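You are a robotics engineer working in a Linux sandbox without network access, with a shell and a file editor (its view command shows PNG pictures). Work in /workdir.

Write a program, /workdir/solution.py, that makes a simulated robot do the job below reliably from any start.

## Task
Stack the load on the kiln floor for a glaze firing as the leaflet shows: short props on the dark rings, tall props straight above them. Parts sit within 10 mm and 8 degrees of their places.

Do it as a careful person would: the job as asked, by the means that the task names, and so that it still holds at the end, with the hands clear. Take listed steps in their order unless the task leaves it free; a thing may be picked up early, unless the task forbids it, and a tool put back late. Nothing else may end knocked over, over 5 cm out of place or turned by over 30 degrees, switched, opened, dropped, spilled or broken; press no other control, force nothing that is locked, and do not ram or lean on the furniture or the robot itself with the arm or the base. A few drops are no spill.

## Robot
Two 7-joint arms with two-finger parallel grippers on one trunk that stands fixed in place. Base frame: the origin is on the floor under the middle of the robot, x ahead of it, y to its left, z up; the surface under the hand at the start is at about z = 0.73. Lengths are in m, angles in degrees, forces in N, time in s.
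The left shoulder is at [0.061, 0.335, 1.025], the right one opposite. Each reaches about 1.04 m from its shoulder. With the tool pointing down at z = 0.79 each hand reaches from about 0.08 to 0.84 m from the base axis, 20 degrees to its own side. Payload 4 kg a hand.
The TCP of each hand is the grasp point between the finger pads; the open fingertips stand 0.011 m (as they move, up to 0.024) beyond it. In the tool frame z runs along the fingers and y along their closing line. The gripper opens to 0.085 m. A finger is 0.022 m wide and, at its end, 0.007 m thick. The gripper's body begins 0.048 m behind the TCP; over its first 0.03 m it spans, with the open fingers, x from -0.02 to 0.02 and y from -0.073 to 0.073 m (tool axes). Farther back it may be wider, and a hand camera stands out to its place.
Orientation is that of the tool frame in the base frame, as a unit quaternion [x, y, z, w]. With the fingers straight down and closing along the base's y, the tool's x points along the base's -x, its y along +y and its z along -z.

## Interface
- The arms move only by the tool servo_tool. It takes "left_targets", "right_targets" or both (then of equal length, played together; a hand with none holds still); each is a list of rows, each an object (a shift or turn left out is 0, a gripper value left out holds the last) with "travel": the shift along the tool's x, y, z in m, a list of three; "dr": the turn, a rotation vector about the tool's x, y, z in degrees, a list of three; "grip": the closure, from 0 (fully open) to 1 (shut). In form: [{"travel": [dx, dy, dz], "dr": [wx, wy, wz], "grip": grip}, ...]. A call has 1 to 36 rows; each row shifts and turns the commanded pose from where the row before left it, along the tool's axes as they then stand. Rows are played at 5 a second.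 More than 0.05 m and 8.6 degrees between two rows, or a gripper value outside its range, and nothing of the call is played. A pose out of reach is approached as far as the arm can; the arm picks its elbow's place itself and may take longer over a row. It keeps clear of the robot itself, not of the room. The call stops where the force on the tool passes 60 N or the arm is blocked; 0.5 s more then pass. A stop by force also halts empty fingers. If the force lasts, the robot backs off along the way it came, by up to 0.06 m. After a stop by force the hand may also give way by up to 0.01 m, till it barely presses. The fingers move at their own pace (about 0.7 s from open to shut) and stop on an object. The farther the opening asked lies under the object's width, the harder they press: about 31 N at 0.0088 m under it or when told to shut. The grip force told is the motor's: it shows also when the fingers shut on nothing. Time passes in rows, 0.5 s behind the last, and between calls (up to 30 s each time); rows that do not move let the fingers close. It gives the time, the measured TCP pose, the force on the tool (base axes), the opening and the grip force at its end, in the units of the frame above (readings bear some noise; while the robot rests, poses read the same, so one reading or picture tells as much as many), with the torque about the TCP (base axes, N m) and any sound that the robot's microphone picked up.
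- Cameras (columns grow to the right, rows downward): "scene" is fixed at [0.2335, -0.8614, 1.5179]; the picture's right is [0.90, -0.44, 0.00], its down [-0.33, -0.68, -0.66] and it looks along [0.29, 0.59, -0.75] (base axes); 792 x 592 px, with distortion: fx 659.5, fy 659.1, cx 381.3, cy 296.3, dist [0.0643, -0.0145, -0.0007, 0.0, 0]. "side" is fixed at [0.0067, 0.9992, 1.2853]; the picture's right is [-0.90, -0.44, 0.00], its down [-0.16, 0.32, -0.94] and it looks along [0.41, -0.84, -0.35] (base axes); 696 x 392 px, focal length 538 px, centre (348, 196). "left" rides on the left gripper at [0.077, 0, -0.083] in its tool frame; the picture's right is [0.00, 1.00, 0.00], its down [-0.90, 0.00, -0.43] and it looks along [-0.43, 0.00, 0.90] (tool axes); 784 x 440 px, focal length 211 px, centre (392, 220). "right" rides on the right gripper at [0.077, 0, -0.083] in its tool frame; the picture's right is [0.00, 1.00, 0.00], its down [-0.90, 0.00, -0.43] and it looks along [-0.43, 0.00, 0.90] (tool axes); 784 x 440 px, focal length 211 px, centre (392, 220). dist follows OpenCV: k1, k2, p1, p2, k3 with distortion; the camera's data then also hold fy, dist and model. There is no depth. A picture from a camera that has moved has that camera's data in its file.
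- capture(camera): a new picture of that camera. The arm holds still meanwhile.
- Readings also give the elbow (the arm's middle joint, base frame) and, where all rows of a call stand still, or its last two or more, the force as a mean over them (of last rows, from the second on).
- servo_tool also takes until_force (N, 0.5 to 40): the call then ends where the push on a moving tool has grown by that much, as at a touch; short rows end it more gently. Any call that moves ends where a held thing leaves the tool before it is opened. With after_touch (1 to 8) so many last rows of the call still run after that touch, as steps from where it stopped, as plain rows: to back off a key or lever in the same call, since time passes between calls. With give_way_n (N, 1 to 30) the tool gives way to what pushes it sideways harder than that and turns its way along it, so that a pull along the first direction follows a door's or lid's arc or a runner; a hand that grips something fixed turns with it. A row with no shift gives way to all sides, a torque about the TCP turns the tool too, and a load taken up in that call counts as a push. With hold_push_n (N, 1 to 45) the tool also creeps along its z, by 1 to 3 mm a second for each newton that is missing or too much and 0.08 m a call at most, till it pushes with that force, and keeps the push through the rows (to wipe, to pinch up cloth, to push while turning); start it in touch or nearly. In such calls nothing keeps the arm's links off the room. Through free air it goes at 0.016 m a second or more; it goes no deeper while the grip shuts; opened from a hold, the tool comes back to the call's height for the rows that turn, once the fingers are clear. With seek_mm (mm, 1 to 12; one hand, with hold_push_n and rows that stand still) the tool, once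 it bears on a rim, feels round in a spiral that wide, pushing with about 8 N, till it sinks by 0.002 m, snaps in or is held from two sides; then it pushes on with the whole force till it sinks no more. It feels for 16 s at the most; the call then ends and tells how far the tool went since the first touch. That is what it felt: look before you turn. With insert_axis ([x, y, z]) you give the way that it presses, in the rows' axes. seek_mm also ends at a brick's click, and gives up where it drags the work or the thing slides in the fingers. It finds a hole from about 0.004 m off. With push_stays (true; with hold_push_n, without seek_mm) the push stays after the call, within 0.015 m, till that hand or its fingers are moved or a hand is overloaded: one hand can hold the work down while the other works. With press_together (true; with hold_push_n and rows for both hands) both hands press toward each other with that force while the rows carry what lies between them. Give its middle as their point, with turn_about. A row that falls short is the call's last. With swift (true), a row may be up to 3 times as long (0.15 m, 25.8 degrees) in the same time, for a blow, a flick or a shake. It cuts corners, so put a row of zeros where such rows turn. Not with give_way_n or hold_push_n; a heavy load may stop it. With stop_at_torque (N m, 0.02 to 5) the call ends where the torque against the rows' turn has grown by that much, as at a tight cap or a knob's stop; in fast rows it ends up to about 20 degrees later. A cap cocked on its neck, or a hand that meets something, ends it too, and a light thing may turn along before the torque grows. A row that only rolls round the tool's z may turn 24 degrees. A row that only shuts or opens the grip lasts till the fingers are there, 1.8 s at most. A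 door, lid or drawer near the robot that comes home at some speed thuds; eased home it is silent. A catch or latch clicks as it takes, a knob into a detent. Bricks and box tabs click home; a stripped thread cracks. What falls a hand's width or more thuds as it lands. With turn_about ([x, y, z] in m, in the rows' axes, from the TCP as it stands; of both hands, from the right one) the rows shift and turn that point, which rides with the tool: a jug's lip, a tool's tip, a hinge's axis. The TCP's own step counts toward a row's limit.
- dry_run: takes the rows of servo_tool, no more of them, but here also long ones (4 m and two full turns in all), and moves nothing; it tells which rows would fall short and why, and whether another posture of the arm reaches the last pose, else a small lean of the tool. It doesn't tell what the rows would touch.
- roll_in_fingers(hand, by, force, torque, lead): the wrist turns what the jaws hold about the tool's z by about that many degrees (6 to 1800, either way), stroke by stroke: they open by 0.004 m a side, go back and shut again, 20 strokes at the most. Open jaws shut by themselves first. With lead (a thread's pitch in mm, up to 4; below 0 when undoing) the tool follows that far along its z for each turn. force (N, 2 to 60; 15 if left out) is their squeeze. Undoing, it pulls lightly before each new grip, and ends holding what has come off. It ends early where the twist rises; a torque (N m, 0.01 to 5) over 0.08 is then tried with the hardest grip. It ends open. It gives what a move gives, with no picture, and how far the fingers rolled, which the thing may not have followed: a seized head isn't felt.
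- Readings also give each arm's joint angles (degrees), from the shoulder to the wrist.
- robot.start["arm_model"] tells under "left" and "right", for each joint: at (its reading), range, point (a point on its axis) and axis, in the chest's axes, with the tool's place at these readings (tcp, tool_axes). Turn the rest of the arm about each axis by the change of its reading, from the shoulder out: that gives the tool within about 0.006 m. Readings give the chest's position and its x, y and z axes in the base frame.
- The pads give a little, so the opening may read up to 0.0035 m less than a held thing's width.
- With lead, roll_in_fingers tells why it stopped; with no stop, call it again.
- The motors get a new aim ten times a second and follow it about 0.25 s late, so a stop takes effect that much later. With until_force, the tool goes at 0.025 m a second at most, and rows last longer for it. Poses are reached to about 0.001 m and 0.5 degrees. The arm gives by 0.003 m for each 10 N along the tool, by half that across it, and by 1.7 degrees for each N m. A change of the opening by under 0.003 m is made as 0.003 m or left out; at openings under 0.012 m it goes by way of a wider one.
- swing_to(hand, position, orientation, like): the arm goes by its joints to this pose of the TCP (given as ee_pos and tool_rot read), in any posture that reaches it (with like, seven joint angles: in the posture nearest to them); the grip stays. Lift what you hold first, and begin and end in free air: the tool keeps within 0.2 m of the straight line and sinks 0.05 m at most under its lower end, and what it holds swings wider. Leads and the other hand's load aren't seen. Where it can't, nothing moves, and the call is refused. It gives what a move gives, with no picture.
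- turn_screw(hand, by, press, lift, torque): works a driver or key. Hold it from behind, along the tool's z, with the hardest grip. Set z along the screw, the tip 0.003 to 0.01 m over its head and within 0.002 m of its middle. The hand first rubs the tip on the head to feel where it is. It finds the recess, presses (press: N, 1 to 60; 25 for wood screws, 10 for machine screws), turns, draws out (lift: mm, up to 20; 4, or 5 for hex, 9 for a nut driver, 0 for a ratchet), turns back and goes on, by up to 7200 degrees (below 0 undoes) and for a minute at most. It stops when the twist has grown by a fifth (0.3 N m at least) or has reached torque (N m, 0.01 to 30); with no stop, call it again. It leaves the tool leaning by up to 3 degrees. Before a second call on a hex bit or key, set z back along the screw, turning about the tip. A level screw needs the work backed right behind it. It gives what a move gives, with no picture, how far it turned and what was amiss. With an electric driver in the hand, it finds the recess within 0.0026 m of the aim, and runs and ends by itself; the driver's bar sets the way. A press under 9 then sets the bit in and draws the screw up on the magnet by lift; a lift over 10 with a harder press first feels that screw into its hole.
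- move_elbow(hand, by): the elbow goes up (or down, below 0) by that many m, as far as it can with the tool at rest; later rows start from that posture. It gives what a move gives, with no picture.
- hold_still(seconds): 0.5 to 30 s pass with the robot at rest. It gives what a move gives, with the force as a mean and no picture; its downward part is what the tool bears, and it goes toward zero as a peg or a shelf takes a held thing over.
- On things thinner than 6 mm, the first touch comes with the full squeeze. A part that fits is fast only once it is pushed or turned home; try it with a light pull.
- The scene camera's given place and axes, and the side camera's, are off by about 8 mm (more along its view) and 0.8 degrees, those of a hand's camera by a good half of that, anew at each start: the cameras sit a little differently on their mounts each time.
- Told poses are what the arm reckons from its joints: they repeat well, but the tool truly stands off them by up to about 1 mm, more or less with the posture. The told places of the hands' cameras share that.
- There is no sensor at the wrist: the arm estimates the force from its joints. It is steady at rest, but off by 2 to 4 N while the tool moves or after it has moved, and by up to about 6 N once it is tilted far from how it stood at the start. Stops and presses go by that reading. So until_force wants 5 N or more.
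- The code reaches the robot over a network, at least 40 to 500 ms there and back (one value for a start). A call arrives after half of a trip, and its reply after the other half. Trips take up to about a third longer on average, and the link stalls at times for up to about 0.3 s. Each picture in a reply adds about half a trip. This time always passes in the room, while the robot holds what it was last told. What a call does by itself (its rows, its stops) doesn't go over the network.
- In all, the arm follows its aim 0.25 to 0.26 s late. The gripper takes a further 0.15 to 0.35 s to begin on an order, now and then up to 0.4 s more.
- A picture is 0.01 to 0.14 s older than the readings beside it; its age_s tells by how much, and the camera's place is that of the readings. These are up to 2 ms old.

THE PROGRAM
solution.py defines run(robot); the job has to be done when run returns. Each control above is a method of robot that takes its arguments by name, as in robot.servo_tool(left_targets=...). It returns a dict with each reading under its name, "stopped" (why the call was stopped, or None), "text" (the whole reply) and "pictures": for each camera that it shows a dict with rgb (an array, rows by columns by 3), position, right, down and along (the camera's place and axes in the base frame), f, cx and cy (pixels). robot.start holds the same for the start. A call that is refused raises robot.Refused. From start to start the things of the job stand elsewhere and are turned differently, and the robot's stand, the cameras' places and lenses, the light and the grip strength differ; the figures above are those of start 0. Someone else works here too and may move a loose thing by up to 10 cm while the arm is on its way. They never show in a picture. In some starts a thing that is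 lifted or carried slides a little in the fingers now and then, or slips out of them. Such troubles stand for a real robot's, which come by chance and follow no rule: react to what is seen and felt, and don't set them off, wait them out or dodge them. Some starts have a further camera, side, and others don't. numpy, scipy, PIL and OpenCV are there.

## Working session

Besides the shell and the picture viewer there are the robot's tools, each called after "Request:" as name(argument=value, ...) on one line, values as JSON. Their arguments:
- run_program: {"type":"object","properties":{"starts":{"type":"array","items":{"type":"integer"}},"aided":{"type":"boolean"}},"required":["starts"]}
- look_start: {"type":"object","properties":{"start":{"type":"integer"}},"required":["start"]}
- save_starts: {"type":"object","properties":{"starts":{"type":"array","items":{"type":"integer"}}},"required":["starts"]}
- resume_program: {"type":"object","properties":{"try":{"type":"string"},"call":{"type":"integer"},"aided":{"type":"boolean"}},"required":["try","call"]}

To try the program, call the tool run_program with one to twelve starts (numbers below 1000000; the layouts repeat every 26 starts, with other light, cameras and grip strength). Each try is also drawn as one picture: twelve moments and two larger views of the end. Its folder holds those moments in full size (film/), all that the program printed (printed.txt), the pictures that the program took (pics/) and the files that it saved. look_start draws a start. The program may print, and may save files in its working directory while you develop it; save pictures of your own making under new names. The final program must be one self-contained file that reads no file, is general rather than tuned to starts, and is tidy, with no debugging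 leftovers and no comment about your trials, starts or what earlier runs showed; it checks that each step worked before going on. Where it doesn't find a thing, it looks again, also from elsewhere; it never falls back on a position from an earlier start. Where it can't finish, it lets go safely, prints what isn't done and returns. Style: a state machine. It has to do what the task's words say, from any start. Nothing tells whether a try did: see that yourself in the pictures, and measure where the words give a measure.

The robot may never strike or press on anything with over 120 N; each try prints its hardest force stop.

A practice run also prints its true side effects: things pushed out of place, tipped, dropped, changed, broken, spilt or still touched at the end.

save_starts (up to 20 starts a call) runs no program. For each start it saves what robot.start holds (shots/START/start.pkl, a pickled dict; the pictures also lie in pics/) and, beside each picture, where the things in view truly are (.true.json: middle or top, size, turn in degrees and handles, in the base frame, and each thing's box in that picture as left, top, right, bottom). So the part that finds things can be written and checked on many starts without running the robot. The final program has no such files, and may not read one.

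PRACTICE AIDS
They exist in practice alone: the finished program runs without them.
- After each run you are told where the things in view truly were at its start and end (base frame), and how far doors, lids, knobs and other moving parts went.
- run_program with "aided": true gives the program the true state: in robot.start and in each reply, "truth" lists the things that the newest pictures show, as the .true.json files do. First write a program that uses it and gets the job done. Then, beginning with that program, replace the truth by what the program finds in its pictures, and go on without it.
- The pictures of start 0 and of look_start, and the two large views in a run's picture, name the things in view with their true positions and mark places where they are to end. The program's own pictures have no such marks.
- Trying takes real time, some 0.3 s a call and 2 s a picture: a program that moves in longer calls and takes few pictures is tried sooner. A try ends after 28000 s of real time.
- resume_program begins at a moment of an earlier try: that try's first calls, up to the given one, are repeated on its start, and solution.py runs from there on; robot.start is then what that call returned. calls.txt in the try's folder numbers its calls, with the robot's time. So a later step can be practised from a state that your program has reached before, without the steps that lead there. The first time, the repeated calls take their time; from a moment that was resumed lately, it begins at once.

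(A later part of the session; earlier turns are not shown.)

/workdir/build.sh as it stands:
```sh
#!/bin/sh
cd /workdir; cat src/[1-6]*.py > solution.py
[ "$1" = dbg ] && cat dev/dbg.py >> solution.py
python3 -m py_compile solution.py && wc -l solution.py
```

```bash
cd /workdir && sed -n '331,$p' src/60_job.py; cat dev/dbg.py; cat dev/lg.sh
```

```text
        there = Pose.join([self.planner.route(self.arm, self.arm.aim, over, hand(FULL_GAP)), pick])
        onward = self.planner.route(self.arm, pick, place, self.load_spheres(), [move.thing])
        for path, end in ((there, pick), (Pose.join([there, onward]), place)):
            if not self.arm.reaches(path):
                self.planner.failures.append((self.arm, end))
                return State.CHOOSE
        return State.APPROACH

    def plan(self, slot):
        """The move of a part into a slot; or one that first clears the way, or stands the part up
        elsewhere. Strays on the kiln are moved before all else. None if the part is yet to be found."""
        scene, planner, goal = self.scene, self.planner, self.goal(slot)
        staying = [self.seated(other) for other in LOAD if other.height <= slot.height]
        loose = [thing for thing in scene.parts if thing not in staying]
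        strays = list(filter(self.on_kiln, loose))
        parts = sorted((thing for thing in strays or loose if thing.shape is slot.shape),
                       key=lambda thing: (thing.tilt > 45, length(thing.middle - goal.p)))
        in_the_way = strays if slot.shape is BATT else scene.over(Thing(slot.shape, goal))
        options, picks = [], functools.cache(planner.picks)
        for thing in parts:
            fallen = thing.shape is BATT and strays and (thing.tilt > 2 or thing is not self.part_in(slot, 0.02))
            if set(in_the_way) <= {thing} and self.uppermost(thing) is thing and not fallen:
                move = planner.best_move(picks(thing), [goal])
                if move and move.cost < PLAIN_COST:
                    return move
                options.append((move, 0))
        hiding = [thing for thing in loose if thing.shape is BATT and thing.tilt > 2]
        for thing in dict.fromkeys(map(self.uppermost, in_the_way or strays or parts or hiding)):
            move = planner.aside(thing, picks(thing))
            options.append((move, DETOUR_COST))
            for other in scene.parts if not move or move.cost > PLAIN_COST or not strays else ():
                if (other is not thing and other.shape is not BATT and self.uppermost(other) is other
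                        and length(other.middle - thing.middle) < 0.075):
                    options.append((planner.aside(other, picks(other)), (2 + (other in staying)) * DETOUR_COST))
        if not options:
            return None
        options = [(move.cost + extra * (1 + self.tries["moves", slot]), move) for move, extra in options if move]
        if not options:
            raise Stuck("no way to get the %s into its place" % slot.shape.name)
        return min(options, key=lambda option: option[0])[1]

    def load_spheres(self):
        return loaded_hand(self.move.width, self.move.thing.shape, self.move.held)

    def approach(self):
        """Comes down over the part in two stages, looking each time whether all is still where it was."""
        arm, move, thing = self.arm, self.move, self.move.thing
        within, planned = thing.pose.inverse() @ move.pick.part, thing.middle
        pick = move.tool(move.pick.part)
        way = way_out(thing.shape, move.pick.part, pick)
        tips = pick.outer(hand_parts(move.pick.opening)[0][:, :3])[:, 2].min()
        close, high = np.clip(thing.top + 0.012 - tips, 0.02, 0.06), self.scene.board.top + 0.09 - tips
        for stage, height in enumerate([high, close] if high > close + 0.025 else [max(high, close)]):
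            over = move.tool(move.pick.part).shifted(way * close + UP * (height - close))
            if stage == 0:
                arm.follow(self.planner.route(arm, arm.aim, over, hand(move.pick.opening), [thing]), move.pick.opening)
            else:
                arm.go(over)
            self.recheck(self.look(), thing)
            if self.doubts:
                if thing in self.confirmed:
                    self.planner.failures.append((arm, pick))
                return State.INSPECT
            move.pick.part = thing.pose @ within
            if length(thing.middle - planned) > 0.006:
                return State.CHOOSE
        return State.GRASP

    def grasp(self):
        """Goes down round the part, looks that it is between the fingers, and closes them."""
        arm, move, thing = self.arm, self.move, self.move.thing
        self.count("moves", 12)
        pick = move.tool(move.pick.part)
        way = way_out(thing.shape, move.pick.part, pick)
        arm.follow(Pose.join([pick.shifted(way * dot(arm.aim.p - pick.p, way)), pick]), until_force=TOUCH)
        sighting = fit(thing, [self.look()], self.scene.things(thing), SLIDING)
        if (sighting.quality < 0.3 and sighting.edges < 0.45) or length(sighting.thing.middle - thing.middle) > 0.006:
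            raise Halted("the %s isn't between the fingers" % thing.shape.name)
        arm.grip(0)
        if not self.grips():
            raise Halted("the fingers didn't close on the %s" % thing.shape.name)
        off = (sighting.thing.middle - Thing(thing.shape, arm.pose @ move.held).middle) @ arm.pose.R
        move.held = move.held.shifted(off * [1, 0, 1])
        self.holding, self.load_checked, self.searched, self.scene.hunches = True, False, [], []
        if thing.shape is BATT and self.missing():
            self.doubts.append(thing.middle)
        return State.LIFT

    def lift(self):
        """Lifts the part a little and looks that it stays put in the fingers. If it doesn't, it is
        set back, to be taken afresh."""
        arm, move, held = self.arm, self.move, self.move.held
        arm.rise(0.015)
        self.measure_hold()
        if length(move.held.p - held.p) > 0.003 and self.tries["sliding", self.slot] < 2:
            self.count("sliding", 2)
            move.place = Stance(0.0, move.pick.part.raised(SET_DOWN_GAP), move.pick.opening)
            return State.SET_DOWN
        return State.CARRY

    def carry(self):
        arm, move = self.arm, self.move
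        path = self.planner.route(arm, arm.aim, move.tool(move.place.part).raised(0.02), self.load_spheres(), [move.thing])
        arm.follow(path)
        return State.SET_DOWN

    def measure_hold(self):
        """Looks whether the part has slid down or turned in the fingers. Returns the view."""
        if not self.grips():
            raise Halted("the %s has slipped out" % self.move.thing.shape.name)
        arm, move, view = self.arm, self.move, self.look()
        expected = Thing(move.thing.shape, arm.pose @ move.held)
        level = spin(heading(arm.pose.R[:, 1]) - 90)
        sighting = fit(expected, [view], [], motions((0, 0.5, 4), (0, 0, 0), level), (8, 5, 3, 2, 1.5))
        changed = length(sighting.thing.middle - expected.middle) > 0.0012
        if sighting.quality < 0.5:
            turns = turn(np.outer([0, -12, 12, -25, 25, -40, 40], level[:, 1])) @ expected.pose.R
            slips = np.array([level @ [x, 0, z] for x in np.arange(-0.012, 0.013, 0.002) for z in np.arange(-0.024, 0.005, 0.002)])
            poses = Pose(expected.middle - turns @ expected.shape.middle, turns)
            i, j = np.unravel_index(np.argmax(evidence(expected.shape, poses, slips, [view])), (len(turns), len(slips)))
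            turned = max((fit(start, [view], [], motions((3, 0.5, 3), (0, 8, 0), level))
                          for start in (sighting.thing, Thing(expected.shape, poses[i].shifted(slips[j])))),
                         key=lambda other: other.quality)
            if turned.quality > max(sighting.quality + 0.15, 0.45):
                sighting, changed = turned, True
        if changed and sighting.quality > 0.35:
            move.held = arm.pose.inverse() @ sighting.thing.pose
        move.thing.pose = arm.pose @ move.held
        return view

    def set_down(self):
        """Lowers the part till it all but stands, without pressing on the load, and lets go."""
        arm, move, thing = self.arm, self.move, self.move.thing
        view = self.measure_hold()
        for under in self.scene.parts:
            if under.shape is self.slot.on and length(move.place.part.p - self.goal(self.slot).p) < 0.005:
                sighting = fit(under, [view], self.scene.things(under), SLIDING, (3, 2, 1.5))
                if sighting.quality > 0.5 and sighting.shown > 0.3:
                    move.place.part = move.place.part.shifted(sighting.thing.pose.p - under.pose.p)
                    under.pose = sighting.thing.pose
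        place = move.tool(move.place.part)
        if place.twist_to(arm.aim) > 6:
            self.count("setting down the " + thing.shape.name, 5)
            stance = self.planner.placing(move, move.place.part.raised(-SET_DOWN_GAP))
            if stance.cost > 2 * PLAIN_COST:
                raise Halted("the %s has turned in the fingers" % thing.shape.name)
            move.place = stance
            return State.CARRY
        try:
            arm.follow(Pose.join([place.raised(arm.aim.p[2] - place.p[2]), place]), until_force=TOUCH)
        except Halted:
            if not self.grips() or length(arm.pose.p - place.p) > 0.004:
                raise
        arm.grip(move.place.opening)
        self.holding = False
        thing.pose = move.place.part.raised(-SET_DOWN_GAP)
        if thing.shape.reversible and thing.tilt > 120:
            thing.pose = thing.reversed()
        return State.CHECK

    def check(self):
        """Draws the hand up and looks where the part has come to stand."""
        self.arm.rise(0.07)
        self.confirmed.clear()
        self.recheck(self.look(), self.move.thing)
        return State.INSPECT

    def recover(self):
        """After a halt: finds another way for a part that is still held, or draws back and looks."""
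        self.count("getting past a halt", 10)
        arm, move, scene = self.arm, self.move, self.scene
        if not self.planner:
            return State.MAKE_ROOM
        self.doubts.append(arm.pose.p * FLAT + UP * (scene.ground(arm.pose.p[None], [move.thing] if move else [])[0] + 0.02))
        if self.holding and self.grips():
            self.planner.failures.append((arm, move.tool(move.place.part)))
            arm.rise(0.02)
            self.measure_hold()
            other = self.planner.aside(move.thing, [move])
            move.place = other.place if other else Stance(0.0, move.pick.part.raised(SET_DOWN_GAP), move.pick.opening)
            return State.CARRY
        if self.holding:
            self.holding = False
            scene.parts.remove(move.thing)
        else:
            self.planner.failures.append((arm, arm.pose))
        if move and arm.gap < move.pick.opening - 0.003:
            arm.grip(move.pick.opening)
        arm.rise(0.08)
        return State.INSPECT

    def finish(self):
        """Sets down whatever is still held and takes the hands clear."""
        arm, move = self.arm, self.move
        if self.holding:
            with contextlib.suppress(Halted):
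                back = move.tool(move.pick.part).raised(0.015)
                arm.follow(self.planner.route(arm, arm.aim, back, self.load_spheres(), [move.thing]))
            with contextlib.suppress(Halted):
                arm.go(arm.aim.raised(-self.scene.fall(move.thing.shape, arm.aim @ move.held, [move.thing])), until_force=TOUCH)
            arm.grip(move.pick.opening)
            move.thing.pose = arm.pose @ move.held
            arm.rise(0.08)
        for arm in sorted(self.arms, key=lambda other: other is not self.arm):
            self.park(arm, 0.2)
        return State.DONE


def run(robot):
    Job(robot).run()


import pickle, time, traceback
LOG = []; SHOTS = []; J = None; TRUTH = []
NAME = {'short kiln prop': SHORT_PROP, 'tall kiln prop': TALL_PROP, 'vented kiln batt': BATT, 'salt dish': DISH, 'small tumbler': TUMBLER, 'cone pack': CONE_PACK, 'egg cup': EGG_CUP, 'little jar': JAR}
def log(*a): LOG.append(' '.join(str(x) for x in a))
def mm(v): return str(np.round(np.array(v) * 1e3, 1).tolist()).replace(' ', '')
def terr(t):
    c = [q for q in TRUTH if NAME.get(q['name']) is t.shape]
    if not c: return ''
    q = min(c, key=lambda q: length(t.middle - q['centre']))
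    s = ' err' + mm(t.middle - q['centre']) + ' tilt %.0f/%s' % (t.tilt, q['tilt'])
    if t.shape.period: s += ' dyaw %.1f' % wrap(heading(t.pose.R[:, 0]) - q['yaw'], t.shape.period)
    return s
class Spy:
    def __init__(s, r): s.r = r; s.start = r.start; s.Refused = r.Refused; s.n = 0; s.t = 0; s.pics = 0
    def __getattr__(s, name):
        def call(**k):
            s.n += 1
            out = getattr(s.r, name)(**k); s.t = out.get('t', s.t)
            if name == 'capture':
                s.pics += 1; TRUTH[:] = out.get('truth') or []
                a = J.arm; sc = J.scene
                SHOTS.append(dict(n=s.n, cam=a.name, state=J.now, tool=(a.pose.p, a.pose.R), gap=a.gap, mount=a.mount.copy(), offset=a.offset.copy(), truth=list(TRUTH),
                                  pic={k: v for k, v in out['pictures'][a.name].items() if k != 'rgb'},
                                  things=[(t.shape.name, t.pose.p, t.pose.R) for t in sc.things()] if sc else [], clutter=np.float16(sc.clutter) if sc else None,
                                  focus=sc.things().index(J.move.thing) if J.move and J.move.thing in sc.things() else None,
                                  held=(J.move.held.p, J.move.held.R) if J.move else None))
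                log('    pic', len(SHOTS) - 1, 'call', s.n)
            elif name == 'dry_run':
                if 'fall short' in out['text']: log('    dry:', out['text'][:200].replace('\n', ' '))
            elif out.get('stopped') or 'out of reach' in out['text'] or 'sound' in out['text'].lower() or 'heard' in out['text'].lower():
                log('    call', s.n, name, 'stopped:', out.get('stopped'), '|', [l for l in out['text'].split('\n') if not l.startswith(('left_', 'right_', 'chest', 't:'))])
            return out
        return call
_fit = fit; DEPTH = [0]
def fit(thing, views, others, *a, **k):
    s = _fit(thing, views, others, *a, **k)
    caller = __import__('sys')._getframe(1).f_code.co_name
    if caller in ('recheck', 'review', 'grasp', 'measure_hold') or (caller == '<genexpr>' and __import__('sys')._getframe(2).f_code.co_name == 'set_right_way_round') or caller == 'set_down':
        if caller != 'recheck' or thing is J.move.thing or (s.shown > .6 and s.quality < .45):
            log('      fit', caller, thing.shape.name, 'q %.2f/%.2f shown %.1f' % (s.edges, s.colour, s.shown), 'moved', mm(s.thing.middle - thing.middle), '%.1f' % s.thing.pose.twist_to(thing.pose), terr(s.thing))
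    return s
def wrapstate(name):
    f = getattr(Job, name)
    def g(self):
        self.now = name; t0 = time.process_time(); log('%s t=%.0f call %d' % (name.upper(), self.robot.t, self.robot.n))
        try: r = f(self)
        except (Halted, Stuck) as e: log('  !!', type(e).__name__, e); raise
        except Exception: log('  !!', traceback.format_exc()); raise
        m = self.move
        if name == 'choose' and r in (State.APPROACH, State.CHOOSE):
            a, b = m.tool(m.pick.part), m.tool(m.place.part)
            log('  plan', m.thing.shape.name, mm(m.thing.middle), 'tilt %.0f' % m.thing.tilt, m.arm.name, 'VIA' * int(length(m.place.part.p - self.goal(self.slot).p) > .005), mm(m.place.part.p), 'cost %.1f+%.1f lean %.0f/%.0f open %.0f/%.0f ease %.0f/%.0f' % (m.pick.cost, m.place.cost, angle(a.axis, -UP), angle(b.axis, -UP), (m.pick.opening - m.width) * 1e3, (m.place.opening - m.width) * 1e3, m.arm.ease(a), m.arm.ease(b)))
        if name in ('grasp', 'carry'): log('  gap %.1f of %.1f' % (self.arm.gap * 1e3, m.width * 1e3), 'q', self.arm.joints.round().tolist())
        if name == 'find_kiln' and self.scene: log('  floor', mm(self.scene.floor.pose.p), heading(self.scene.floor.pose.R[:, 0]).round(1), [(a.mount * [1e3, 1e3, 1e3, 1, 1, 1]).round(1).tolist() for a in self.arms], mm(self.arms[0].offset))
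        if name in ('survey', 'inspect') and self.missing(): log('  missing', [s.name for s in self.missing()])
        if time.process_time() - t0 > 4: log('  cpu %.0f' % (time.process_time() - t0))
        return r
    setattr(Job, name, g)
for st in State:
    if st is not State.DONE: wrapstate(st.name.lower())
_grip = Arm.grip
def grip(self, gap):
    a = self.pose; _grip(self, gap); b = self.pose
    if J.move:
        m = J.move; want = m.tool(m.pick.part if gap == 0 else m.place.part)
        log('  grip %.0f off plan' % (gap * 1e3), mm((a.p - want.p) @ want.R), '%.1f' % a.twist_to(want), 'then', mm((b.p - a.p) @ a.R), '%.1f' % a.twist_to(b))
Arm.grip = grip
_mh = Job.measure_hold
def measure_hold(self):
    m = self.move; e = Thing(m.thing.shape, self.arm.pose @ m.held); h = m.held
    v = _mh(self)
    log('  hold expected' + terr(e), '| change', mm(m.thing.middle - e.middle), '%.0f' % h.twist_to(m.held), '| now' + terr(m.thing))
    return v
Job.measure_hold = measure_hold
DROPS = {}; NDROPS = 2
_follow = Arm.follow
def follow(self, path, gap=None, **o):
    if J.now == 'carry' and DROPS:
        J.carries = getattr(J, 'carries', 0) + 1
        if J.carries in DROPS:
            _follow(self, path[:max(1, int(len(path) * DROPS[J.carries]))]); self.grip(self.gap + .012); self.grip(0); log('  TEST DROP', J.move.thing.shape.name, mm(self.pose.p)); print('test drop', J.move.thing.shape.name)
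            raise Halted('test drop')
    try: _follow(self, path, gap, **o)
    except Halted:
        g = Pose.join([path])[-1]; log('  short by', mm(self.pose.p - g.p), '%.1f' % self.pose.twist_to(g), self.joints.round().tolist(), [l for l in self.reading['text'].split('\n') if not l.startswith(('left_', 'right_', 'chest', 't:'))], 'force', self.reading[self.name + '_contact_force']); raise
Arm.follow = follow
_cal = calibrate
def calibrate(*a):
    r = _cal(*a); log('  calibrate %.2f' % r); return r
def run(robot):
    global J
    t0 = time.time(); J = Job(Spy(robot))
    rng = np.random.default_rng(int(robot.start['pictures']['left']['rgb'][::9, ::9].sum()))
    for k in rng.choice(np.arange(1, 21), NDROPS, replace=False): DROPS[int(k)] = rng.uniform(.15, 1)
    try: J.run()
    except Exception: log(traceback.format_exc()); print(traceback.format_exc()[-600:])
    finally:
        if J.scene:
            for s in LOAD:
                t = J.part_in(s, .02)
                if t: log('END', s.shape.name, mm(J.scene.floor.pose.R.T @ (t.pose.p - J.goal(s).p)), '%.1f' % t.tilt)
        print('t %.0f calls %d pics %d real %.0f cpu %.0f mem %d' % (J.robot.t, J.robot.n, J.robot.pics, time.time() - t0, time.process_time(), __import__('resource').getrusage(0).ru_maxrss // 1024))
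        open('log.txt', 'w').write('\n'.join(LOG) + '\n'); pickle.dump(SHOTS, open('shots.pkl', 'wb'))
#!/bin/sh
# usage: lg.sh run from_pattern nlines
grep -v "^    pic\|fit measure_hold\|fit <gen\|^  gap\|^CARRY\|^LIFT\|^GRASP\|^CHECK\|^SET_DOWN\|^CHOOSE\|^APPROACH\|  grip \|fit recheck\|fit grasp\|hold expected\|fit review" runs/$1/log.txt | sed -n "/$2/,\$p" | head -${3:-60} | cut -c1-${4:-170}
```

```bash
cd /workdir && cp -r src /tmp/src_018 && ./build.sh && grep -n "short by" -B6 -A6 runs/018_start56/log.txt | cut -c1-260 | head -60
```

```text
1748 solution.py
471-    pic 120 call 349
472-      fit recheck tumbler q 0.50/0.85 shown 1.0 moved [3.3,-2.9,0.0] 4.1  err[-2.2,2.9,1.4] tilt 90/88
473-INSPECT t=754 call 349
474-CHOOSE t=754 call 349
475-  plan tumbler [308.8,292.9,759.4] tilt 90 left  [448.7,-107.7,836.8] cost 3.7+6.5 lean 45/45 open 24/24 ease 34/46
476-APPROACH t=770 call 354
477:  short by [-3.9,-5.4,0.3] 0.1 [5.0, 45.0, 36.0, 111.0, -36.0, 82.0, 6.0] ["left joints allow a turn about the tool's z of: [300.0, -210.0]"] force [-0.9, 2.1, -1.1]
478-  !! Halted the left arm fell short
479-RECOVER t=778 call 355
480-INSPECT t=779 call 356
481-    pic 121 call 358
482-    pic 122 call 360
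483-    pic 123 call 362
--
500-LIFT t=809 call 371
501-    pic 127 call 373
502-      fit measure_hold tumbler q 0.76/0.66 shown 0.7 moved [-0.1,0.1,0.0] 0.0  err[-2.1,0.1,1.2] tilt 88/88
503-  hold expected err[-1.9,-0.0,1.1] tilt 88/88 | change [0.0,0.0,0.0] 0 | now err[-1.9,-0.0,1.1] tilt 88/88
504-CARRY t=810 call 373
505-    call 374 servo_tool stopped: stopped in row 10 (left hand): the held thing left the tool; the commanded pose is now the measured one | ["left joints allow a turn about the tool's z of: [250.0, -240.0]", 'stopped in row 10 (left hand): the held thing le
506:  short by [-85.0,279.0,-53.0] 108.2 [12.0, 42.0, 21.0, 107.0, -43.0, 78.0, 40.0] ["left joints allow a turn about the tool's z of: [250.0, -240.0]", 'stopped in row 10 (left hand): the held thing left the tool; the commanded pose is now the measured one']
507-  !! Halted stopped in row 10 (left hand): the held thing left the tool; the commanded pose is now the measured one
508-RECOVER t=813 call 374
509-  grip 63 off plan [-215.3,154.4,-126.3] 108.2 then [-0.1,0.0,-0.0] 0.1
510-INSPECT t=817 call 376
511-    pic 128 call 378
512-    pic 129 call 380
```

Request:
run_program(starts=[104,105,106,107,108,109,110,111,112,113])

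```text
start 104: the program ran to its end; ended at 772 s after 408 calls; force stops 0; side effects: none; picture: runs/019_start104/film.png
truly, at the start (base frame, m): kiln floor middle [0.563, -0.1, 0.761], turned -90.0 degrees; short kiln prop middle [0.595, 0.281, 0.76], turned 114.0 degrees; short kiln prop middle [0.5, 0.277, 0.76], turned 127.0 degrees; short kiln prop middle [0.599, 0.043, 0.76], turned 8.0 degrees; vented kiln batt middle [0.605, 0.155, 0.751], turned -90.0 degrees; tall kiln prop middle [0.443, -0.616, 0.761], turned -114.0 degrees; tall kiln prop middle [0.409, -0.357, 0.77], turned 71.0 degrees; tall kiln prop middle [0.684, -0.519, 0.761], turned 37.0 degrees; vented kiln batt middle [0.605, -0.355, 0.751], turned -90.0 degrees; salt dish middle [0.416, 0.295, 0.752], turned -89.0 degrees; small tumbler middle [0.394, -0.479, 0.764], turned 40.0 degrees; salt dish middle [0.486, 0.193, 0.752], turned 13.0 degrees; small tumbler middle [0.48, -0.38, 0.764], turned -90.0 degrees; cone pack middle [0.39, 0.091, 0.756], turned -156.0 degrees; egg cup middle [0.469, -0.286, 0.76], turned -46.0 degrees; little jar middle [0.48, 0.09, 0.76], turned -90.0 degrees
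truly, at the end (base frame, m): kiln floor middle [0.563, -0.1, 0.761], turned -90.0 degrees; short kiln prop middle [0.618, -0.101, 0.805], turned 10.0 degrees; short kiln prop middle [0.522, -0.167, 0.805], turned -171.0 degrees; short kiln prop middle [0.523, -0.034, 0.805], turned -80.0 degrees; vented kiln batt middle [0.57, -0.1, 0.83], turned -90.0 degrees; tall kiln prop middle [0.616, -0.1, 0.866], turned -55.0 degrees; tall kiln prop middle [0.522, -0.034, 0.866], turned -63.0 degrees; tall kiln prop middle [0.523, -0.166, 0.866], turned -69.0 degrees; vented kiln batt middle [0.57, -0.1, 0.901], turned -90.0 degrees; salt dish middle [0.599, -0.158, 0.797], turned 1.0 degrees; small tumbler middle [0.598, -0.159, 0.86], turned -4.0 degrees; salt dish middle [0.597, -0.041, 0.797], turned 118.0 degrees; small tumbler middle [0.597, -0.042, 0.86], turned 105.0 degrees; cone pack middle [0.528, -0.1, 0.801], turned -90.0 degrees; egg cup middle [0.528, -0.1, 0.856], turned 45.0 degrees; little jar middle [0.598, -0.042, 0.927], turned 150.0 degrees
The load is stacked.

start 105: the program ran to its end; ended at 805 s after 414 calls; force stops 0; side effects: none; picture: runs/019_start105/film.png
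truly, at the start (base frame, m): kiln floor middle [0.414, 0.074, 0.761], turned 6.0 degrees; short kiln prop middle [0.405, 0.486, 0.76], turned -112.0 degrees; short kiln prop middle [0.362, 0.375, 0.76], turned -98.0 degrees; short kiln prop middle [0.273, 0.32, 0.76], turned 10.0 degrees; vented kiln batt middle [0.455, 0.355, 0.751], turned -90.0 degrees; tall kiln prop middle [0.268, -0.188, 0.77], turned 166.0 degrees; tall kiln prop middle [0.245, -0.382, 0.761], turned -138.0 degrees; tall kiln prop middle [0.25, -0.14, 0.77], turned -90.0 degrees; vented kiln batt middle [0.455, -0.155, 0.751], turned -90.0 degrees; salt dish middle [0.33, 0.483, 0.752], turned 127.0 degrees; small tumbler middle [0.377, -0.344, 0.755], turned -136.0 degrees; salt dish middle [0.209, 0.46, 0.752], turned -177.0 degrees; small tumbler middle [0.333, -0.227, 0.764], turned 68.0 degrees; cone pack middle [0.215, 0.341, 0.756], turned 120.0 degrees; egg cup middle [0.35, -0.121, 0.76], turned 158.0 degrees; little jar middle [0.33, 0.29, 0.76], turned -90.0 degrees
truly, at the end (base frame, m): kiln floor middle [0.414, 0.074, 0.761], turned 6.0 degrees; short kiln prop middle [0.408, 0.129, 0.805], turned -137.0 degrees; short kiln prop middle [0.484, 0.044, 0.805], turned 133.0 degrees; short kiln prop middle [0.353, 0.03, 0.805], turned -90.0 degrees; vented kiln batt middle [0.413, 0.083, 0.901], turned -174.0 degrees; tall kiln prop middle [0.483, 0.043, 0.866], turned -157.0 degrees; tall kiln prop middle [0.41, 0.129, 0.866], turned 169.0 degrees; tall kiln prop middle [0.352, 0.029, 0.866], turned -67.0 degrees; vented kiln batt middle [0.413, 0.081, 0.83], turned 6.0 degrees; salt dish middle [0.353, 0.103, 0.797], turned 134.0 degrees; small tumbler middle [0.466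, 0.117, 0.86], turned 21.0 degrees; salt dish middle [0.468, 0.116, 0.797], turned 173.0 degrees; small tumbler middle [0.352, 0.104, 0.86], turned 120.0 degrees; cone pack middle [0.416, 0.04, 0.801], turned 6.0 degrees; egg cup middle [0.417, 0.042, 0.856], turned -166.0 degrees; little jar middle [0.352, 0.105, 0.927], turned -174.0 degrees
The load is stacked.

start 106: the program ran to its end; ended at 745 s after 419 calls; force stops 0; side effects: none; picture: runs/019_start106/film.png
truly, at the start (base frame, m): kiln floor middle [0.563, -0.05, 0.761], turned -90.0 degrees; short kiln prop middle [0.396, 0.343, 0.76], turned 15.0 degrees; short kiln prop middle [0.566, 0.324, 0.76], turned -154.0 degrees; short kiln prop middle [0.4, 0.19, 0.76], turned -90.0 degrees; vented kiln batt middle [0.605, 0.205, 0.751], turned -90.0 degrees; tall kiln prop middle [0.388, -0.281, 0.77], turned 106.0 degrees; tall kiln prop middle [0.4, -0.437, 0.77], turned 52.0 degrees; tall kiln prop middle [0.499, -0.47, 0.761], turned -25.0 degrees; vented kiln batt middle [0.605, -0.305, 0.751], turned -90.0 degrees; salt dish middle [0.476, 0.358, 0.749], turned -128.0 degrees; small tumbler middle [0.578, -0.434, 0.764], turned -9.0 degrees; salt dish middle [0.471, 0.253, 0.752], turned -59.0 degrees; small tumbler middle [0.48, -0.33, 0.764], turned -90.0 degrees; cone pack middle [0.383, 0.094, 0.756], turned 0.0 degrees; egg cup middle [0.48, -0.255, 0.76], turned -90.0 degrees; little jar middle [0.48, 0.14, 0.76], turned -90.0 degrees
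truly, at the end (base frame, m): kiln floor middle [0.563, -0.05, 0.761], turned -90.0 degrees; short kiln prop middle [0.617, -0.051, 0.805], turned -153.0 degrees; short kiln prop middle [0.522, -0.115, 0.805], turned 116.0 degrees; short kiln prop middle [0.523, 0.016, 0.805], turned 1.0 degrees; vented kiln batt middle [0.571, -0.05, 0.83], turned -90.0 degrees; tall kiln prop middle [0.524, 0.015, 0.866], turned 13.0 degrees; tall kiln prop middle [0.523, -0.114, 0.866], turned -8.0 degrees; tall kiln prop middle [0.616, -0.049, 0.866], turned 124.0 degrees; vented kiln batt middle [0.571, -0.051, 0.901], turned -90.0 degrees; salt dish middle [0.598, -0.109, 0.797], turned 55.0 degrees; small tumbler middle [0.599, -0.108, 0.86], turned -58.0 degrees; salt dish middle [0.599, 0.007, 0.797], turned 167.0 degrees; small tumbler middle [0.599, 0.008, 0.86], turned 105.0 degrees; cone pack middle [0.529, -0.05, 0.801], turned -90.0 degrees; egg cup middle [0.53, -0.051, 0.856], turned -120.0 degrees; little jar middle [0.599, 0.007, 0.927], turned -165.0 degrees
The load is stacked.

start 107: the program ran to its end; ended at 899 s after 465 calls; force stops 0; side effects: none; picture: runs/019_start107/film.png
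truly, at the start (base frame, m): kiln floor middle [0.413, -0.05, 0.761], turned -90.0 degrees; short kiln prop middle [0.222, 0.233, 0.76], turned 0.0 degrees; short kiln prop middle [0.391, 0.391, 0.743], turned -2.0 degrees; short kiln prop middle [0.254, 0.172, 0.76], turned 73.0 degrees; vented kiln batt middle [0.455, 0.205, 0.751], turned -90.0 degrees; tall kiln prop middle [0.267, -0.298, 0.77], turned 98.0 degrees; tall kiln prop middle [0.24, -0.488, 0.743], turned 180.0 degrees; tall kiln prop middle [0.238, -0.347, 0.77], turned -24.0 degrees; vented kiln batt middle [0.455, -0.305, 0.751], turned -90.0 degrees; salt dish middle [0.309, 0.33, 0.752], turned -116.0 degrees; small tumbler middle [0.333, -0.352, 0.764], turned -9.0 degrees; salt dish middle [0.33, 0.225, 0.752], turned -90.0 degrees; small tumbler middle [0.43, -0.496, 0.749], turned -5.0 degrees; cone pack middle [0.25, 0.12, 0.756], turned -90.0 degrees; egg cup middle [0.319, -0.293, 0.76], turned -170.0 degrees; little jar middle [0.331, 0.158, 0.76], turned 0.0 degrees
truly, at the end (base frame, m): kiln floor middle [0.413, -0.05, 0.761], turned -90.0 degrees; short kiln prop middle [0.373, -0.116, 0.805], turned -90.0 degrees; short kiln prop middle [0.47, -0.049, 0.805], turned 81.0 degrees; short kiln prop middle [0.372, 0.016, 0.805], turned -2.0 degrees; vented kiln batt middle [0.421, -0.05, 0.901], turned 90.0 degrees; tall kiln prop middle [0.373, 0.017, 0.866], turned -97.0 degrees; tall kiln prop middle [0.466, -0.048, 0.866], turned 26.0 degrees; tall kiln prop middle [0.375, -0.115, 0.866], turned -40.0 degrees; vented kiln batt middle [0.42, -0.05, 0.83], turned -90.0 degrees; salt dish middle [0.45, -0.108, 0.797], turned -46.0 degrees; small tumbler middle [0.448, 0.009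, 0.86], turned -71.0 degrees; salt dish middle [0.45, 0.009, 0.797], turned -75.0 degrees; small tumbler middle [0.448, -0.107, 0.86], turned -165.0 degrees; cone pack middle [0.379, -0.05, 0.801], turned -90.0 degrees; egg cup middle [0.378, -0.049, 0.856], turned -21.0 degrees; little jar middle [0.449, 0.008, 0.927], turned -60.0 degrees
The load is stacked.

start 108: the program ran to its end; ended at 1031 s after 482 calls; force stops 0; side effects: none; picture: runs/019_start108/film.png
truly, at the start (base frame, m): kiln floor middle [0.413, -0.05, 0.761], turned -90.0 degrees; short kiln prop middle [0.229, 0.315, 0.76], turned -104.0 degrees; short kiln prop middle [0.24, 0.265, 0.76], turned 42.0 degrees; short kiln prop middle [0.25, 0.19, 0.76], turned -90.0 degrees; vented kiln batt middle [0.455, 0.205, 0.751], turned -90.0 degrees; tall kiln prop middle [0.353, -0.318, 0.77], turned -115.0 degrees; tall kiln prop middle [0.258, -0.448, 0.77], turned 62.0 degrees; tall kiln prop middle [0.264, -0.348, 0.77], turned -123.0 degrees; vented kiln batt middle [0.455, -0.305, 0.751], turned -90.0 degrees; salt dish middle [0.389, 0.359, 0.749], turned -15.0 degrees; small tumbler middle [0.362, -0.502, 0.749], turned 4.0 degrees; salt dish middle [0.329, 0.242, 0.752], turned 72.0 degrees; small tumbler middle [0.405, -0.494, 0.749], turned 173.0 degrees; cone pack middle [0.238, 0.112, 0.756], turned -47.0 degrees; egg cup middle [0.24, -0.287, 0.76], turned -151.0 degrees; little jar middle [0.33, 0.14, 0.76], turned -90.0 degrees
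truly, at the end (base frame, m): kiln floor middle [0.413, -0.05, 0.761], turned -90.0 degrees; short kiln prop middle [0.468, -0.049, 0.805], turned 92.0 degrees; short kiln prop middle [0.373, -0.115, 0.805], turned -138.0 degrees; short kiln prop middle [0.374, 0.018, 0.805], turned 104.0 degrees; vented kiln batt middle [0.419, -0.05, 0.901], turned 90.0 degrees; tall kiln prop middle [0.374, 0.017, 0.866], turned -161.0 degrees; tall kiln prop middle [0.468, -0.05, 0.866], turned -133.0 degrees; tall kiln prop middle [0.375, -0.116, 0.866], turned -139.0 degrees; vented kiln batt middle [0.421, -0.05, 0.83], turned -90.0 degrees; salt dish middle [0.45, -0.109, 0.797], turned -60.0 degrees; small tumbler middle [0.449, 0.007, 0.86], turned 30.0 degrees; salt dish middle [0.449, 0.008, 0.797], turned 72.0 degrees; small tumbler middle [0.449, -0.107, 0.86], turned 55.0 degrees; cone pack middle [0.379, -0.049, 0.801], turned -90.0 degrees; egg cup middle [0.379, -0.05, 0.856], turned 29.0 degrees; little jar middle [0.449, 0.009, 0.927], turned 104.0 degrees
The load is stacked.

start 109: the program ran to its end; ended at 735 s after 425 calls; force stops 0; side effects: none; picture: runs/019_start109/film.png
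truly, at the start (base frame, m): kiln floor middle [0.513, -0.1, 0.761], turned -90.0 degrees; short kiln prop middle [0.323, 0.217, 0.76], turned 17.0 degrees; short kiln prop middle [0.51, 0.276, 0.76], turned 115.0 degrees; short kiln prop middle [0.418, 0.123, 0.76], turned 107.0 degrees; vented kiln batt middle [0.555, 0.155, 0.751], turned -90.0 degrees; tall kiln prop middle [0.412, -0.55, 0.761], turned 123.0 degrees; tall kiln prop middle [0.432, -0.297, 0.77], turned -146.0 degrees; tall kiln prop middle [0.34, -0.452, 0.77], turned -49.0 degrees; vented kiln batt middle [0.555, -0.355, 0.751], turned -90.0 degrees; salt dish middle [0.446, 0.296, 0.752], turned -154.0 degrees; small tumbler middle [0.398, -0.483, 0.764], turned 5.0 degrees; salt dish middle [0.389, 0.183, 0.752], turned 52.0 degrees; small tumbler middle [0.415, -0.357, 0.764], turned -120.0 degrees; cone pack middle [0.332, 0.124, 0.756], turned -174.0 degrees; egg cup middle [0.525, -0.492, 0.76], turned -134.0 degrees; little jar middle [0.43, 0.052, 0.76], turned 102.0 degrees
truly, at the end (base frame, m): kiln floor middle [0.513, -0.1, 0.761], turned -90.0 degrees; short kiln prop middle [0.473, -0.166, 0.805], turned -121.0 degrees; short kiln prop middle [0.567, -0.1, 0.805], turned -19.0 degrees; short kiln prop middle [0.475, -0.034, 0.805], turned 168.0 degrees; vented kiln batt middle [0.521, -0.101, 0.83], turned -90.0 degrees; tall kiln prop middle [0.567, -0.1, 0.866], turned -177.0 degrees; tall kiln prop middle [0.473, -0.034, 0.866], turned -41.0 degrees; tall kiln prop middle [0.473, -0.166, 0.866], turned 87.0 degrees; vented kiln batt middle [0.521, -0.1, 0.901], turned -90.0 degrees; salt dish middle [0.549, -0.158, 0.797], turned -79.0 degrees; small tumbler middle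 [0.548, -0.158, 0.86], turned -40.0 degrees; salt dish middle [0.549, -0.042, 0.797], turned 142.0 degrees; small tumbler middle [0.549, -0.042, 0.86], turned -175.0 degrees; cone pack middle [0.479, -0.1, 0.801], turned -91.0 degrees; egg cup middle [0.479, -0.1, 0.856], turned -105.0 degrees; little jar middle [0.549, -0.043, 0.927], turned 41.0 degrees
Halted in CARRY: stopped in row 4 (right hand): the held thing left the tool; the commanded pose is now the measured one
The load is stacked.

start 110: the program ran to its end; ended at 922 s after 440 calls; force stops 0; side effects: none; picture: runs/019_start110/film.png
truly, at the start (base frame, m): kiln floor middle [0.58, -0.13, 0.761], turned 96.0 degrees; short kiln prop middle [0.367, 0.279, 0.76], turned 92.0 degrees; short kiln prop middle [0.377, 0.204, 0.76], turned 10.0 degrees; short kiln prop middle [0.511, 0.018, 0.76], turned 161.0 degrees; vented kiln batt middle [0.605, 0.155, 0.751], turned -90.0 degrees; tall kiln prop middle [0.596, -0.549, 0.761], turned 70.0 degrees; tall kiln prop middle [0.531, -0.548, 0.743], turned 180.0 degrees; tall kiln prop middle [0.479, -0.447, 0.77], turned -57.0 degrees; vented kiln batt middle [0.605, -0.355, 0.751], turned -90.0 degrees; salt dish middle [0.449, 0.243, 0.752], turned 27.0 degrees; small tumbler middle [0.524, -0.624, 0.755], turned -13.0 degrees; salt dish middle [0.48, 0.175, 0.752], turned -90.0 degrees; small tumbler middle [0.403, -0.416, 0.764], turned 62.0 degrees; cone pack middle [0.392, 0.089, 0.756], turned 147.0 degrees; egg cup middle [0.469, -0.298, 0.76], turned -75.0 degrees; little jar middle [0.48, 0.09, 0.76], turned -90.0 degrees
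truly, at the end (base frame, m): kiln floor middle [0.58, -0.13, 0.761], turned 96.0 degrees; short kiln prop middle [0.524, -0.136, 0.805], turned 23.0 degrees; short kiln prop middle [0.612, -0.06, 0.805], turned -153.0 degrees; short kiln prop middle [0.625, -0.192, 0.805], turned 138.0 degrees; vented kiln batt middle [0.572, -0.13, 0.901], turned -84.0 degrees; tall kiln prop middle [0.614, -0.059, 0.866], turned -119.0 degrees; tall kiln prop middle [0.526, -0.136, 0.866], turned -6.0 degrees; tall kiln prop middle [0.626, -0.189, 0.866], turned 147.0 degrees; vented kiln batt middle [0.573, -0.132, 0.83], turned -84.0 degrees; salt dish middle [0.539, -0.075, 0.797], turned -48.0 degrees; small tumbler middle [0.54, -0.076, 0.86], turned 96.0 degrees; salt dish middle [0.55, -0.191, 0.797], turned 141.0 degrees; small tumbler middle [0.551, -0.19, 0.86], turned -159.0 degrees; cone pack middle [0.614, -0.127, 0.801], turned 96.0 degrees; egg cup middle [0.615, -0.127, 0.856], turned 141.0 degrees; little jar middle [0.549, -0.191, 0.927], turned -159.0 degrees
Halted in CARRY: stopped in row 10 (right hand): the held thing left the tool; the commanded pose is now the measured one
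The load is stacked.

start 111: the program ran to its end; ended at 808 s after 412 calls; force stops 0; side effects: none; picture: runs/019_start111/film.png
truly, at the start (base frame, m): kiln floor middle [0.463, 0.0, 0.761], turned -90.0 degrees; short kiln prop middle [0.327, 0.369, 0.76], turned -90.0 degrees; short kiln prop middle [0.349, 0.302, 0.76], turned 103.0 degrees; short kiln prop middle [0.433, 0.143, 0.76], turned 99.0 degrees; vented kiln batt middle [0.505, 0.255, 0.751], turned -90.0 degrees; tall kiln prop middle [0.435, -0.466, 0.761], turned 128.0 degrees; tall kiln prop middle [0.293, -0.386, 0.77], turned -115.0 degrees; tall kiln prop middle [0.303, -0.299, 0.77], turned -179.0 degrees; vented kiln batt middle [0.505, -0.255, 0.751], turned -90.0 degrees; salt dish middle [0.469, 0.408, 0.75], turned 9.0 degrees; small tumbler middle [0.434, -0.417, 0.759], turned 178.0 degrees; salt dish middle [0.39, 0.396, 0.752], turned 97.0 degrees; small tumbler middle [0.38, -0.28, 0.764], turned -90.0 degrees; cone pack middle [0.271, 0.173, 0.756], turned 82.0 degrees; egg cup middle [0.38, -0.205, 0.76], turned -90.0 degrees; little jar middle [0.344, 0.168, 0.76], turned -123.0 degrees
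truly, at the end (base frame, m): kiln floor middle [0.463, 0.0, 0.761], turned -90.0 degrees; short kiln prop middle [0.519, 0.001, 0.805], turned -43.0 degrees; short kiln prop middle [0.424, -0.065, 0.805], turned -3.0 degrees; short kiln prop middle [0.424, 0.066, 0.805], turned 10.0 degrees; vented kiln batt middle [0.471, 0.001, 0.901], turned -90.0 degrees; tall kiln prop middle [0.517, -0.001, 0.866], turned 37.0 degrees; tall kiln prop middle [0.425, -0.068, 0.866], turned 18.0 degrees; tall kiln prop middle [0.425, 0.066, 0.866], turned 108.0 degrees; vented kiln batt middle [0.472, 0.0, 0.83], turned -90.0 degrees; salt dish middle [0.499, 0.06, 0.797], turned -123.0 degrees; small tumbler middle [0.5, -0.058, 0.86], turned 28.0 degrees; salt dish middle [0.5, -0.057, 0.797], turned 141.0 degrees; small tumbler middle [0.5, 0.058, 0.86], turned -165.0 degrees; cone pack middle [0.429, 0.0, 0.801], turned -90.0 degrees; egg cup middle [0.429, 0.001, 0.856], turned -75.0 degrees; little jar middle [0.5, 0.06, 0.927], turned -33.0 degrees
The load is stacked.

start 112: the program ran to its end; ended at 1018 s after 582 calls; force stops 0; side effects: none; picture: runs/019_start112/film.png
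truly, at the start (base frame, m): kiln floor middle [0.563, 0.1, 0.761], turned -90.0 degrees; short kiln prop middle [0.459, 0.483, 0.76], turned 39.0 degrees; short kiln prop middle [0.377, 0.414, 0.76], turned 43.0 degrees; short kiln prop middle [0.37, 0.338, 0.76], turned -23.0 degrees; vented kiln batt middle [0.605, 0.355, 0.751], turned -90.0 degrees; tall kiln prop middle [0.484, -0.195, 0.77], turned 177.0 degrees; tall kiln prop middle [0.497, -0.077, 0.77], turned 180.0 degrees; tall kiln prop middle [0.497, -0.129, 0.77], turned -140.0 degrees; vented kiln batt middle [0.605, -0.155, 0.751], turned -90.0 degrees; salt dish middle [0.581, 0.509, 0.749], turned 108.0 degrees; small tumbler middle [0.405, -0.361, 0.755], turned -123.0 degrees; salt dish middle [0.462, 0.394, 0.752], turned -128.0 degrees; small tumbler middle [0.496, -0.393, 0.755], turned 136.0 degrees; cone pack middle [0.447, 0.314, 0.756], turned 12.0 degrees; egg cup middle [0.516, -0.284, 0.76], turned 76.0 degrees; little jar middle [0.497, 0.251, 0.76], turned -93.0 degrees
truly, at the end (base frame, m): kiln floor middle [0.563, 0.1, 0.761], turned -90.0 degrees; short kiln prop middle [0.618, 0.1, 0.805], turned -53.0 degrees; short kiln prop middle [0.524, 0.035, 0.805], turned -91.0 degrees; short kiln prop middle [0.525, 0.167, 0.805], turned -99.0 degrees; vented kiln batt middle [0.571, 0.099, 0.901], turned -90.0 degrees; tall kiln prop middle [0.618, 0.099, 0.866], turned 86.0 degrees; tall kiln prop middle [0.523, 0.166, 0.866], turned -90.0 degrees; tall kiln prop middle [0.523, 0.034, 0.866], turned -19.0 degrees; vented kiln batt middle [0.571, 0.1, 0.83], turned 90.0 degrees; salt dish middle [0.6, 0.042, 0.797], turned 61.0 degrees; small tumbler middle [0.6, 0.157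, 0.86], turned -166.0 degrees; salt dish middle [0.599, 0.158, 0.797], turned 95.0 degrees; small tumbler middle [0.599, 0.042, 0.86], turned 90.0 degrees; cone pack middle [0.529, 0.1, 0.801], turned -90.0 degrees; egg cup middle [0.53, 0.1, 0.856], turned 105.0 degrees; little jar middle [0.602, 0.157, 0.927], turned 106.0 degrees
Halted in SET_DOWN: stopped in row 3 (left hand): the force on the tool changed by as much as was asked; the commanded pose now lies on the row's line, as far along as the tool got
The load is stacked.

start 113: the program ran to its end; ended at 822 s after 431 calls; force stops 0; side effects: none; picture: runs/019_start113/film.png
truly, at the start (base frame, m): kiln floor middle [0.515, -0.086, 0.761], turned 90.0 degrees; short kiln prop middle [0.308, 0.191, 0.76], turned 75.0 degrees; short kiln prop middle [0.307, 0.142, 0.76], turned 68.0 degrees; short kiln prop middle [0.35, 0.19, 0.76], turned -90.0 degrees; vented kiln batt middle [0.555, 0.205, 0.751], turned -90.0 degrees; tall kiln prop middle [0.449, -0.234, 0.77], turned 64.0 degrees; tall kiln prop middle [0.354, -0.502, 0.743], turned 178.0 degrees; tall kiln prop middle [0.362, -0.302, 0.77], turned 104.0 degrees; vented kiln batt middle [0.555, -0.305, 0.751], turned -90.0 degrees; salt dish middle [0.409, 0.312, 0.752], turned 159.0 degrees; small tumbler middle [0.436, -0.481, 0.755], turned -179.0 degrees; salt dish middle [0.444, 0.205, 0.752], turned -167.0 degrees; small tumbler middle [0.445, -0.298, 0.764], turned 95.0 degrees; cone pack middle [0.568, 0.069, 0.756], turned -105.0 degrees; egg cup middle [0.529, -0.443, 0.76], turned 54.0 degrees; little jar middle [0.437, 0.108, 0.76], turned -30.0 degrees
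truly, at the end (base frame, m): kiln floor middle [0.515, -0.086, 0.761], turned 90.0 degrees; short kiln prop middle [0.459, -0.084, 0.805], turned -104.0 degrees; short kiln prop middle [0.553, -0.15, 0.805], turned -127.0 degrees; short kiln prop middle [0.554, -0.018, 0.805], turned -1.0 degrees; vented kiln batt middle [0.507, -0.085, 0.901], turned -90.0 degrees; tall kiln prop middle [0.553, -0.151, 0.866], turned -133.0 degrees; tall kiln prop middle [0.458, -0.083, 0.866], turned -79.0 degrees; tall kiln prop middle [0.554, -0.02, 0.866], turned 12.0 degrees; vented kiln batt middle [0.508, -0.085, 0.83], turned -91.0 degrees; salt dish middle [0.479, -0.027, 0.797], turned 40.0 degrees; small tumbler middle [0.48, -0.027, 0.86], turned 135.0 degrees; salt dish middle [0.478, -0.142, 0.797], turned 12.0 degrees; small tumbler middle [0.478, -0.143, 0.86], turned -40.0 degrees; cone pack middle [0.548, -0.088, 0.801], turned 90.0 degrees; egg cup middle [0.55, -0.086, 0.856], turned 18.0 degrees; little jar middle [0.478, -0.144, 0.927], turned -16.0 degrees
Halted in CARRY: stopped in row 28 (right hand): the held thing left the tool; the commanded pose is now the measured one
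The load is stacked.
```

```bash
cd /workdir && ls runs/019_start104 runs/019_start104/film | head -40; ls runs/019_start104/pics | tail -5; cat dev/h.py
```

```text
runs/019_start104:
calls.txt
film
film.png
pics
printed.txt
solution.py

runs/019_start104/film:
00_0s.png
01_26s.png
02_54s.png
03_99s.png
04_148s.png
05_195s.png
06_245s.png
07_303s.png
08_382s.png
09_530s.png
10_654s.png
11_772s.png
448_right.png
450_right.json
450_right.png
452_right.json
452_right.png
import pickle,glob,time,sys,os
for f in sorted(glob.glob('src/[1-5]*.py')): exec(compile(open(f).read(),f,'exec'))
class FakeArm:
    def __init__(s,name): s.name=name;s.mount=np.zeros(6);s.offset=np.zeros(3)
def load(run,arms=None):
    D=pickle.load(open(f'runs/{run}/shots.pkl','rb'));arms=arms or {n:FakeArm(n) for n in('left','right')};V=[]
    for s in D['shots']:
        a=arms[s['cam']];r=s['read']
        a.pose=Pose(r[a.name+'_ee_pos'],Rotation.from_quat(r[a.name+'_tool_rot']).as_matrix());a.gap=r[a.name+'_finger_gap']
        v=View(a,s['pic']);v.tag=s['tag'];v.rgb=s['pic']['rgb'];V.append(v)
    return D['truth'],V,arms
RUNS=['008_start1','008_start3']+['012_start%d'%i for i in(2,4,6,8,9,11,13,15,16,20)]
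def draw(v,things,z=2,others=()):
    im=cv2.resize(np.uint8(np.clip(v.rgb if hasattr(v,'rgb') else v.image,0,255))[:,:,::-1],None,fx=z,fy=z,interpolation=cv2.INTER_CUBIC).copy()
    for t in things:
        p,_,w,_=v.outline(t,[o for o in others if o is not t])
        if len(p):
          for q,ww in zip(v.project(t.pose.outer(p))[0],w): cv2.circle(im,tuple(np.int32((q+.5)*z)),1 if z>2 else 0,(0,255,0) if ww>.6 else (255,255,0),-1)
    return im
def crop(v,t,half=45,z=4,others=()):
    im=np.pad(draw(v,[t],z,others),((half*z,)*2,(half*z,)*2,(0,0)));u=np.int32(np.clip(v.project(t.middle[None])[0][0],0,[783,439])*z)
    return im[u[1]:u[1]+2*half*z,u[0]:u[0]+2*half*z].copy()
def sheet(ims,cols,out='view/a.png'):
    ims=list(ims)
    while len(ims)%cols: ims.append(ims[0]*0)
    cv2.imwrite(out,np.vstack([np.hstack(ims[i:i+cols]) for i in range(0,len(ims),cols)]))
def truefloor(T):
    F=[t for t in T if 'floor' in t['name']][0];c=np.array(F['centre'])-spin(F['yaw'])@[0,-.007,0];c[2]=.739
    return c,F['yaw']
def loadcal(run):
    T,V,arms=load(run);c,yaw=truefloor(T);fl=Thing(FLOOR,Pose(c,spin(yaw)))
    for a in arms.values(): calibrate(fl,[v for v in V if v.tag in('cal',) and v.arm is a])
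    T,V,arms=load(run,arms)
    for v in V: v.mount()
    for v in V: v.mount()
    return T,V,fl
def ortho(V,z,x0,x1,y0,y1,k=1000):
    X,Y=np.meshgrid(np.arange(x1,x0,-1/k),np.arange(y1,y0,-1/k),indexing='ij');P=np.stack([X,Y,0*X+z],-1)
    A=np.array([np.where(v.sees(P)[...,None],sample(v.rgb,v.project(P)[0]),np.nan) for v in V])
    import warnings;warnings.simplefilter('ignore')
    return np.uint8(np.nan_to_num(np.nanmedian(A,0)))[:,:,::-1].copy()
ALL=[SHORT_PROP]*3+[TALL_PROP]*3+[BATT,DISH,TUMBLER]*2+[CONE_PACK,EGG_CUP,CUP,DISC,JAR,LID,VASE]
NAME={'short kiln prop':SHORT_PROP,'tall kiln prop':TALL_PROP,'vented kiln batt':BATT,'salt dish':DISH,'small tumbler':TUMBLER,'cone pack':CONE_PACK,'egg cup':EGG_CUP,'little jar':JAR}
def dump(sc,run): pickle.dump(dict(fixed=[(t.shape.name,t.pose.p,t.pose.R) for t in sc.fixed],parts=[(t.shape.name,t.pose.p,t.pose.R) for t in sc.parts],clutter=sc.clutter),open(f'dev/sc_{run}.pkl','wb'))
def undump(run):
    D=pickle.load(open(f'dev/sc_{run}.pkl','rb'));S={s.name:s for s in ALL+[TABLE,BOARD,FLOOR,LEAFLET,BATTENS]}
    F=[Thing(S[n],Pose(p,R)) for n,p,R in D['fixed']];sc=Scene(F[1]);sc.fixed=F;sc.table=F[0];sc.board=F[2];sc.parts=[Thing(S[n],Pose(p,R)) for n,p,R in D['parts']];sc.clutter=D['clutter'];return sc
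SHAPES={s.name:s for s in ALL+[TABLE,BOARD,FLOOR,LEAFLET,BATTENS]}
class Run:
    def __init__(s,run):
        s.dir=sorted(glob.glob(f'runs/{run}*'),key=len)[0];s.S=pickle.load(open(s.dir+'/shots.pkl','rb'));s.files=sorted(f for f in glob.glob(s.dir+'/pics/*.png') if not os.path.basename(f).startswith('000_'));s.arms={n:FakeArm(n) for n in('left','right')}
        for x in s.S: s.arms[x['cam']].mount=x['mount'];s.arms[x['cam']].offset=x.get('offset',np.zeros(3))
    def rgb(s,i): return cv2.imread(s.files[i])[:,:,::-1].copy()
    def view(s,i):
        x=s.S[i];a=s.arms[x['cam']];a.pose=Pose(*x['tool']);a.gap=x['gap'];rgb=s.rgb(i);v=View(a,dict(x['pic'],rgb=rgb));v.rgb=rgb;v.i=i;v.truth=x['truth'];v.state=x['state'];return v
    def things(s,i): return [Thing(SHAPES[n],Pose(p,R)) for n,p,R in s.S[i]['things']]
def truething(q):
    sh=NAME[q['name']];return Thing(sh,Pose(np.array(q['centre'])-UP*(sh.height/2 if sh is not CONE_PACK else .017),spin(float(q['yaw']))))
def zoom(v,things,size=380,half=None,others=(),at=None):
    c=things[0].middle if at is None else at;h=half or max(20,int(211*(things[0].shape.radius+.012)/length(v.camera.p-c)));u=np.int32(np.clip(v.project(c[None])[0][0],0,[783,439]));k=size/(2*h)
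    im=np.pad(v.rgb,((h,h),(h,h),(0,0)))[u[1]:u[1]+2*h,u[0]:u[0]+2*h,::-1];im=cv2.resize(np.uint8(255*(im/255)**.7),(size,size),interpolation=cv2.INTER_CUBIC)
    for t in things:
        p,_,w,_=v.outline(t,[o for o in others if o is not t])
        if len(p):
            for q,ww in zip(v.project(t.pose.outer(p))[0],w): cv2.circle(im,tuple(np.int32((q+.5-u+h)*k)),1,(0,255,0) if ww>.6 else (255,255,0),-1)
    cv2.putText(im,str(getattr(v,'i',''))+' '+getattr(v,'state',''),(2,14),0,.5,(0,255,255));return im
```

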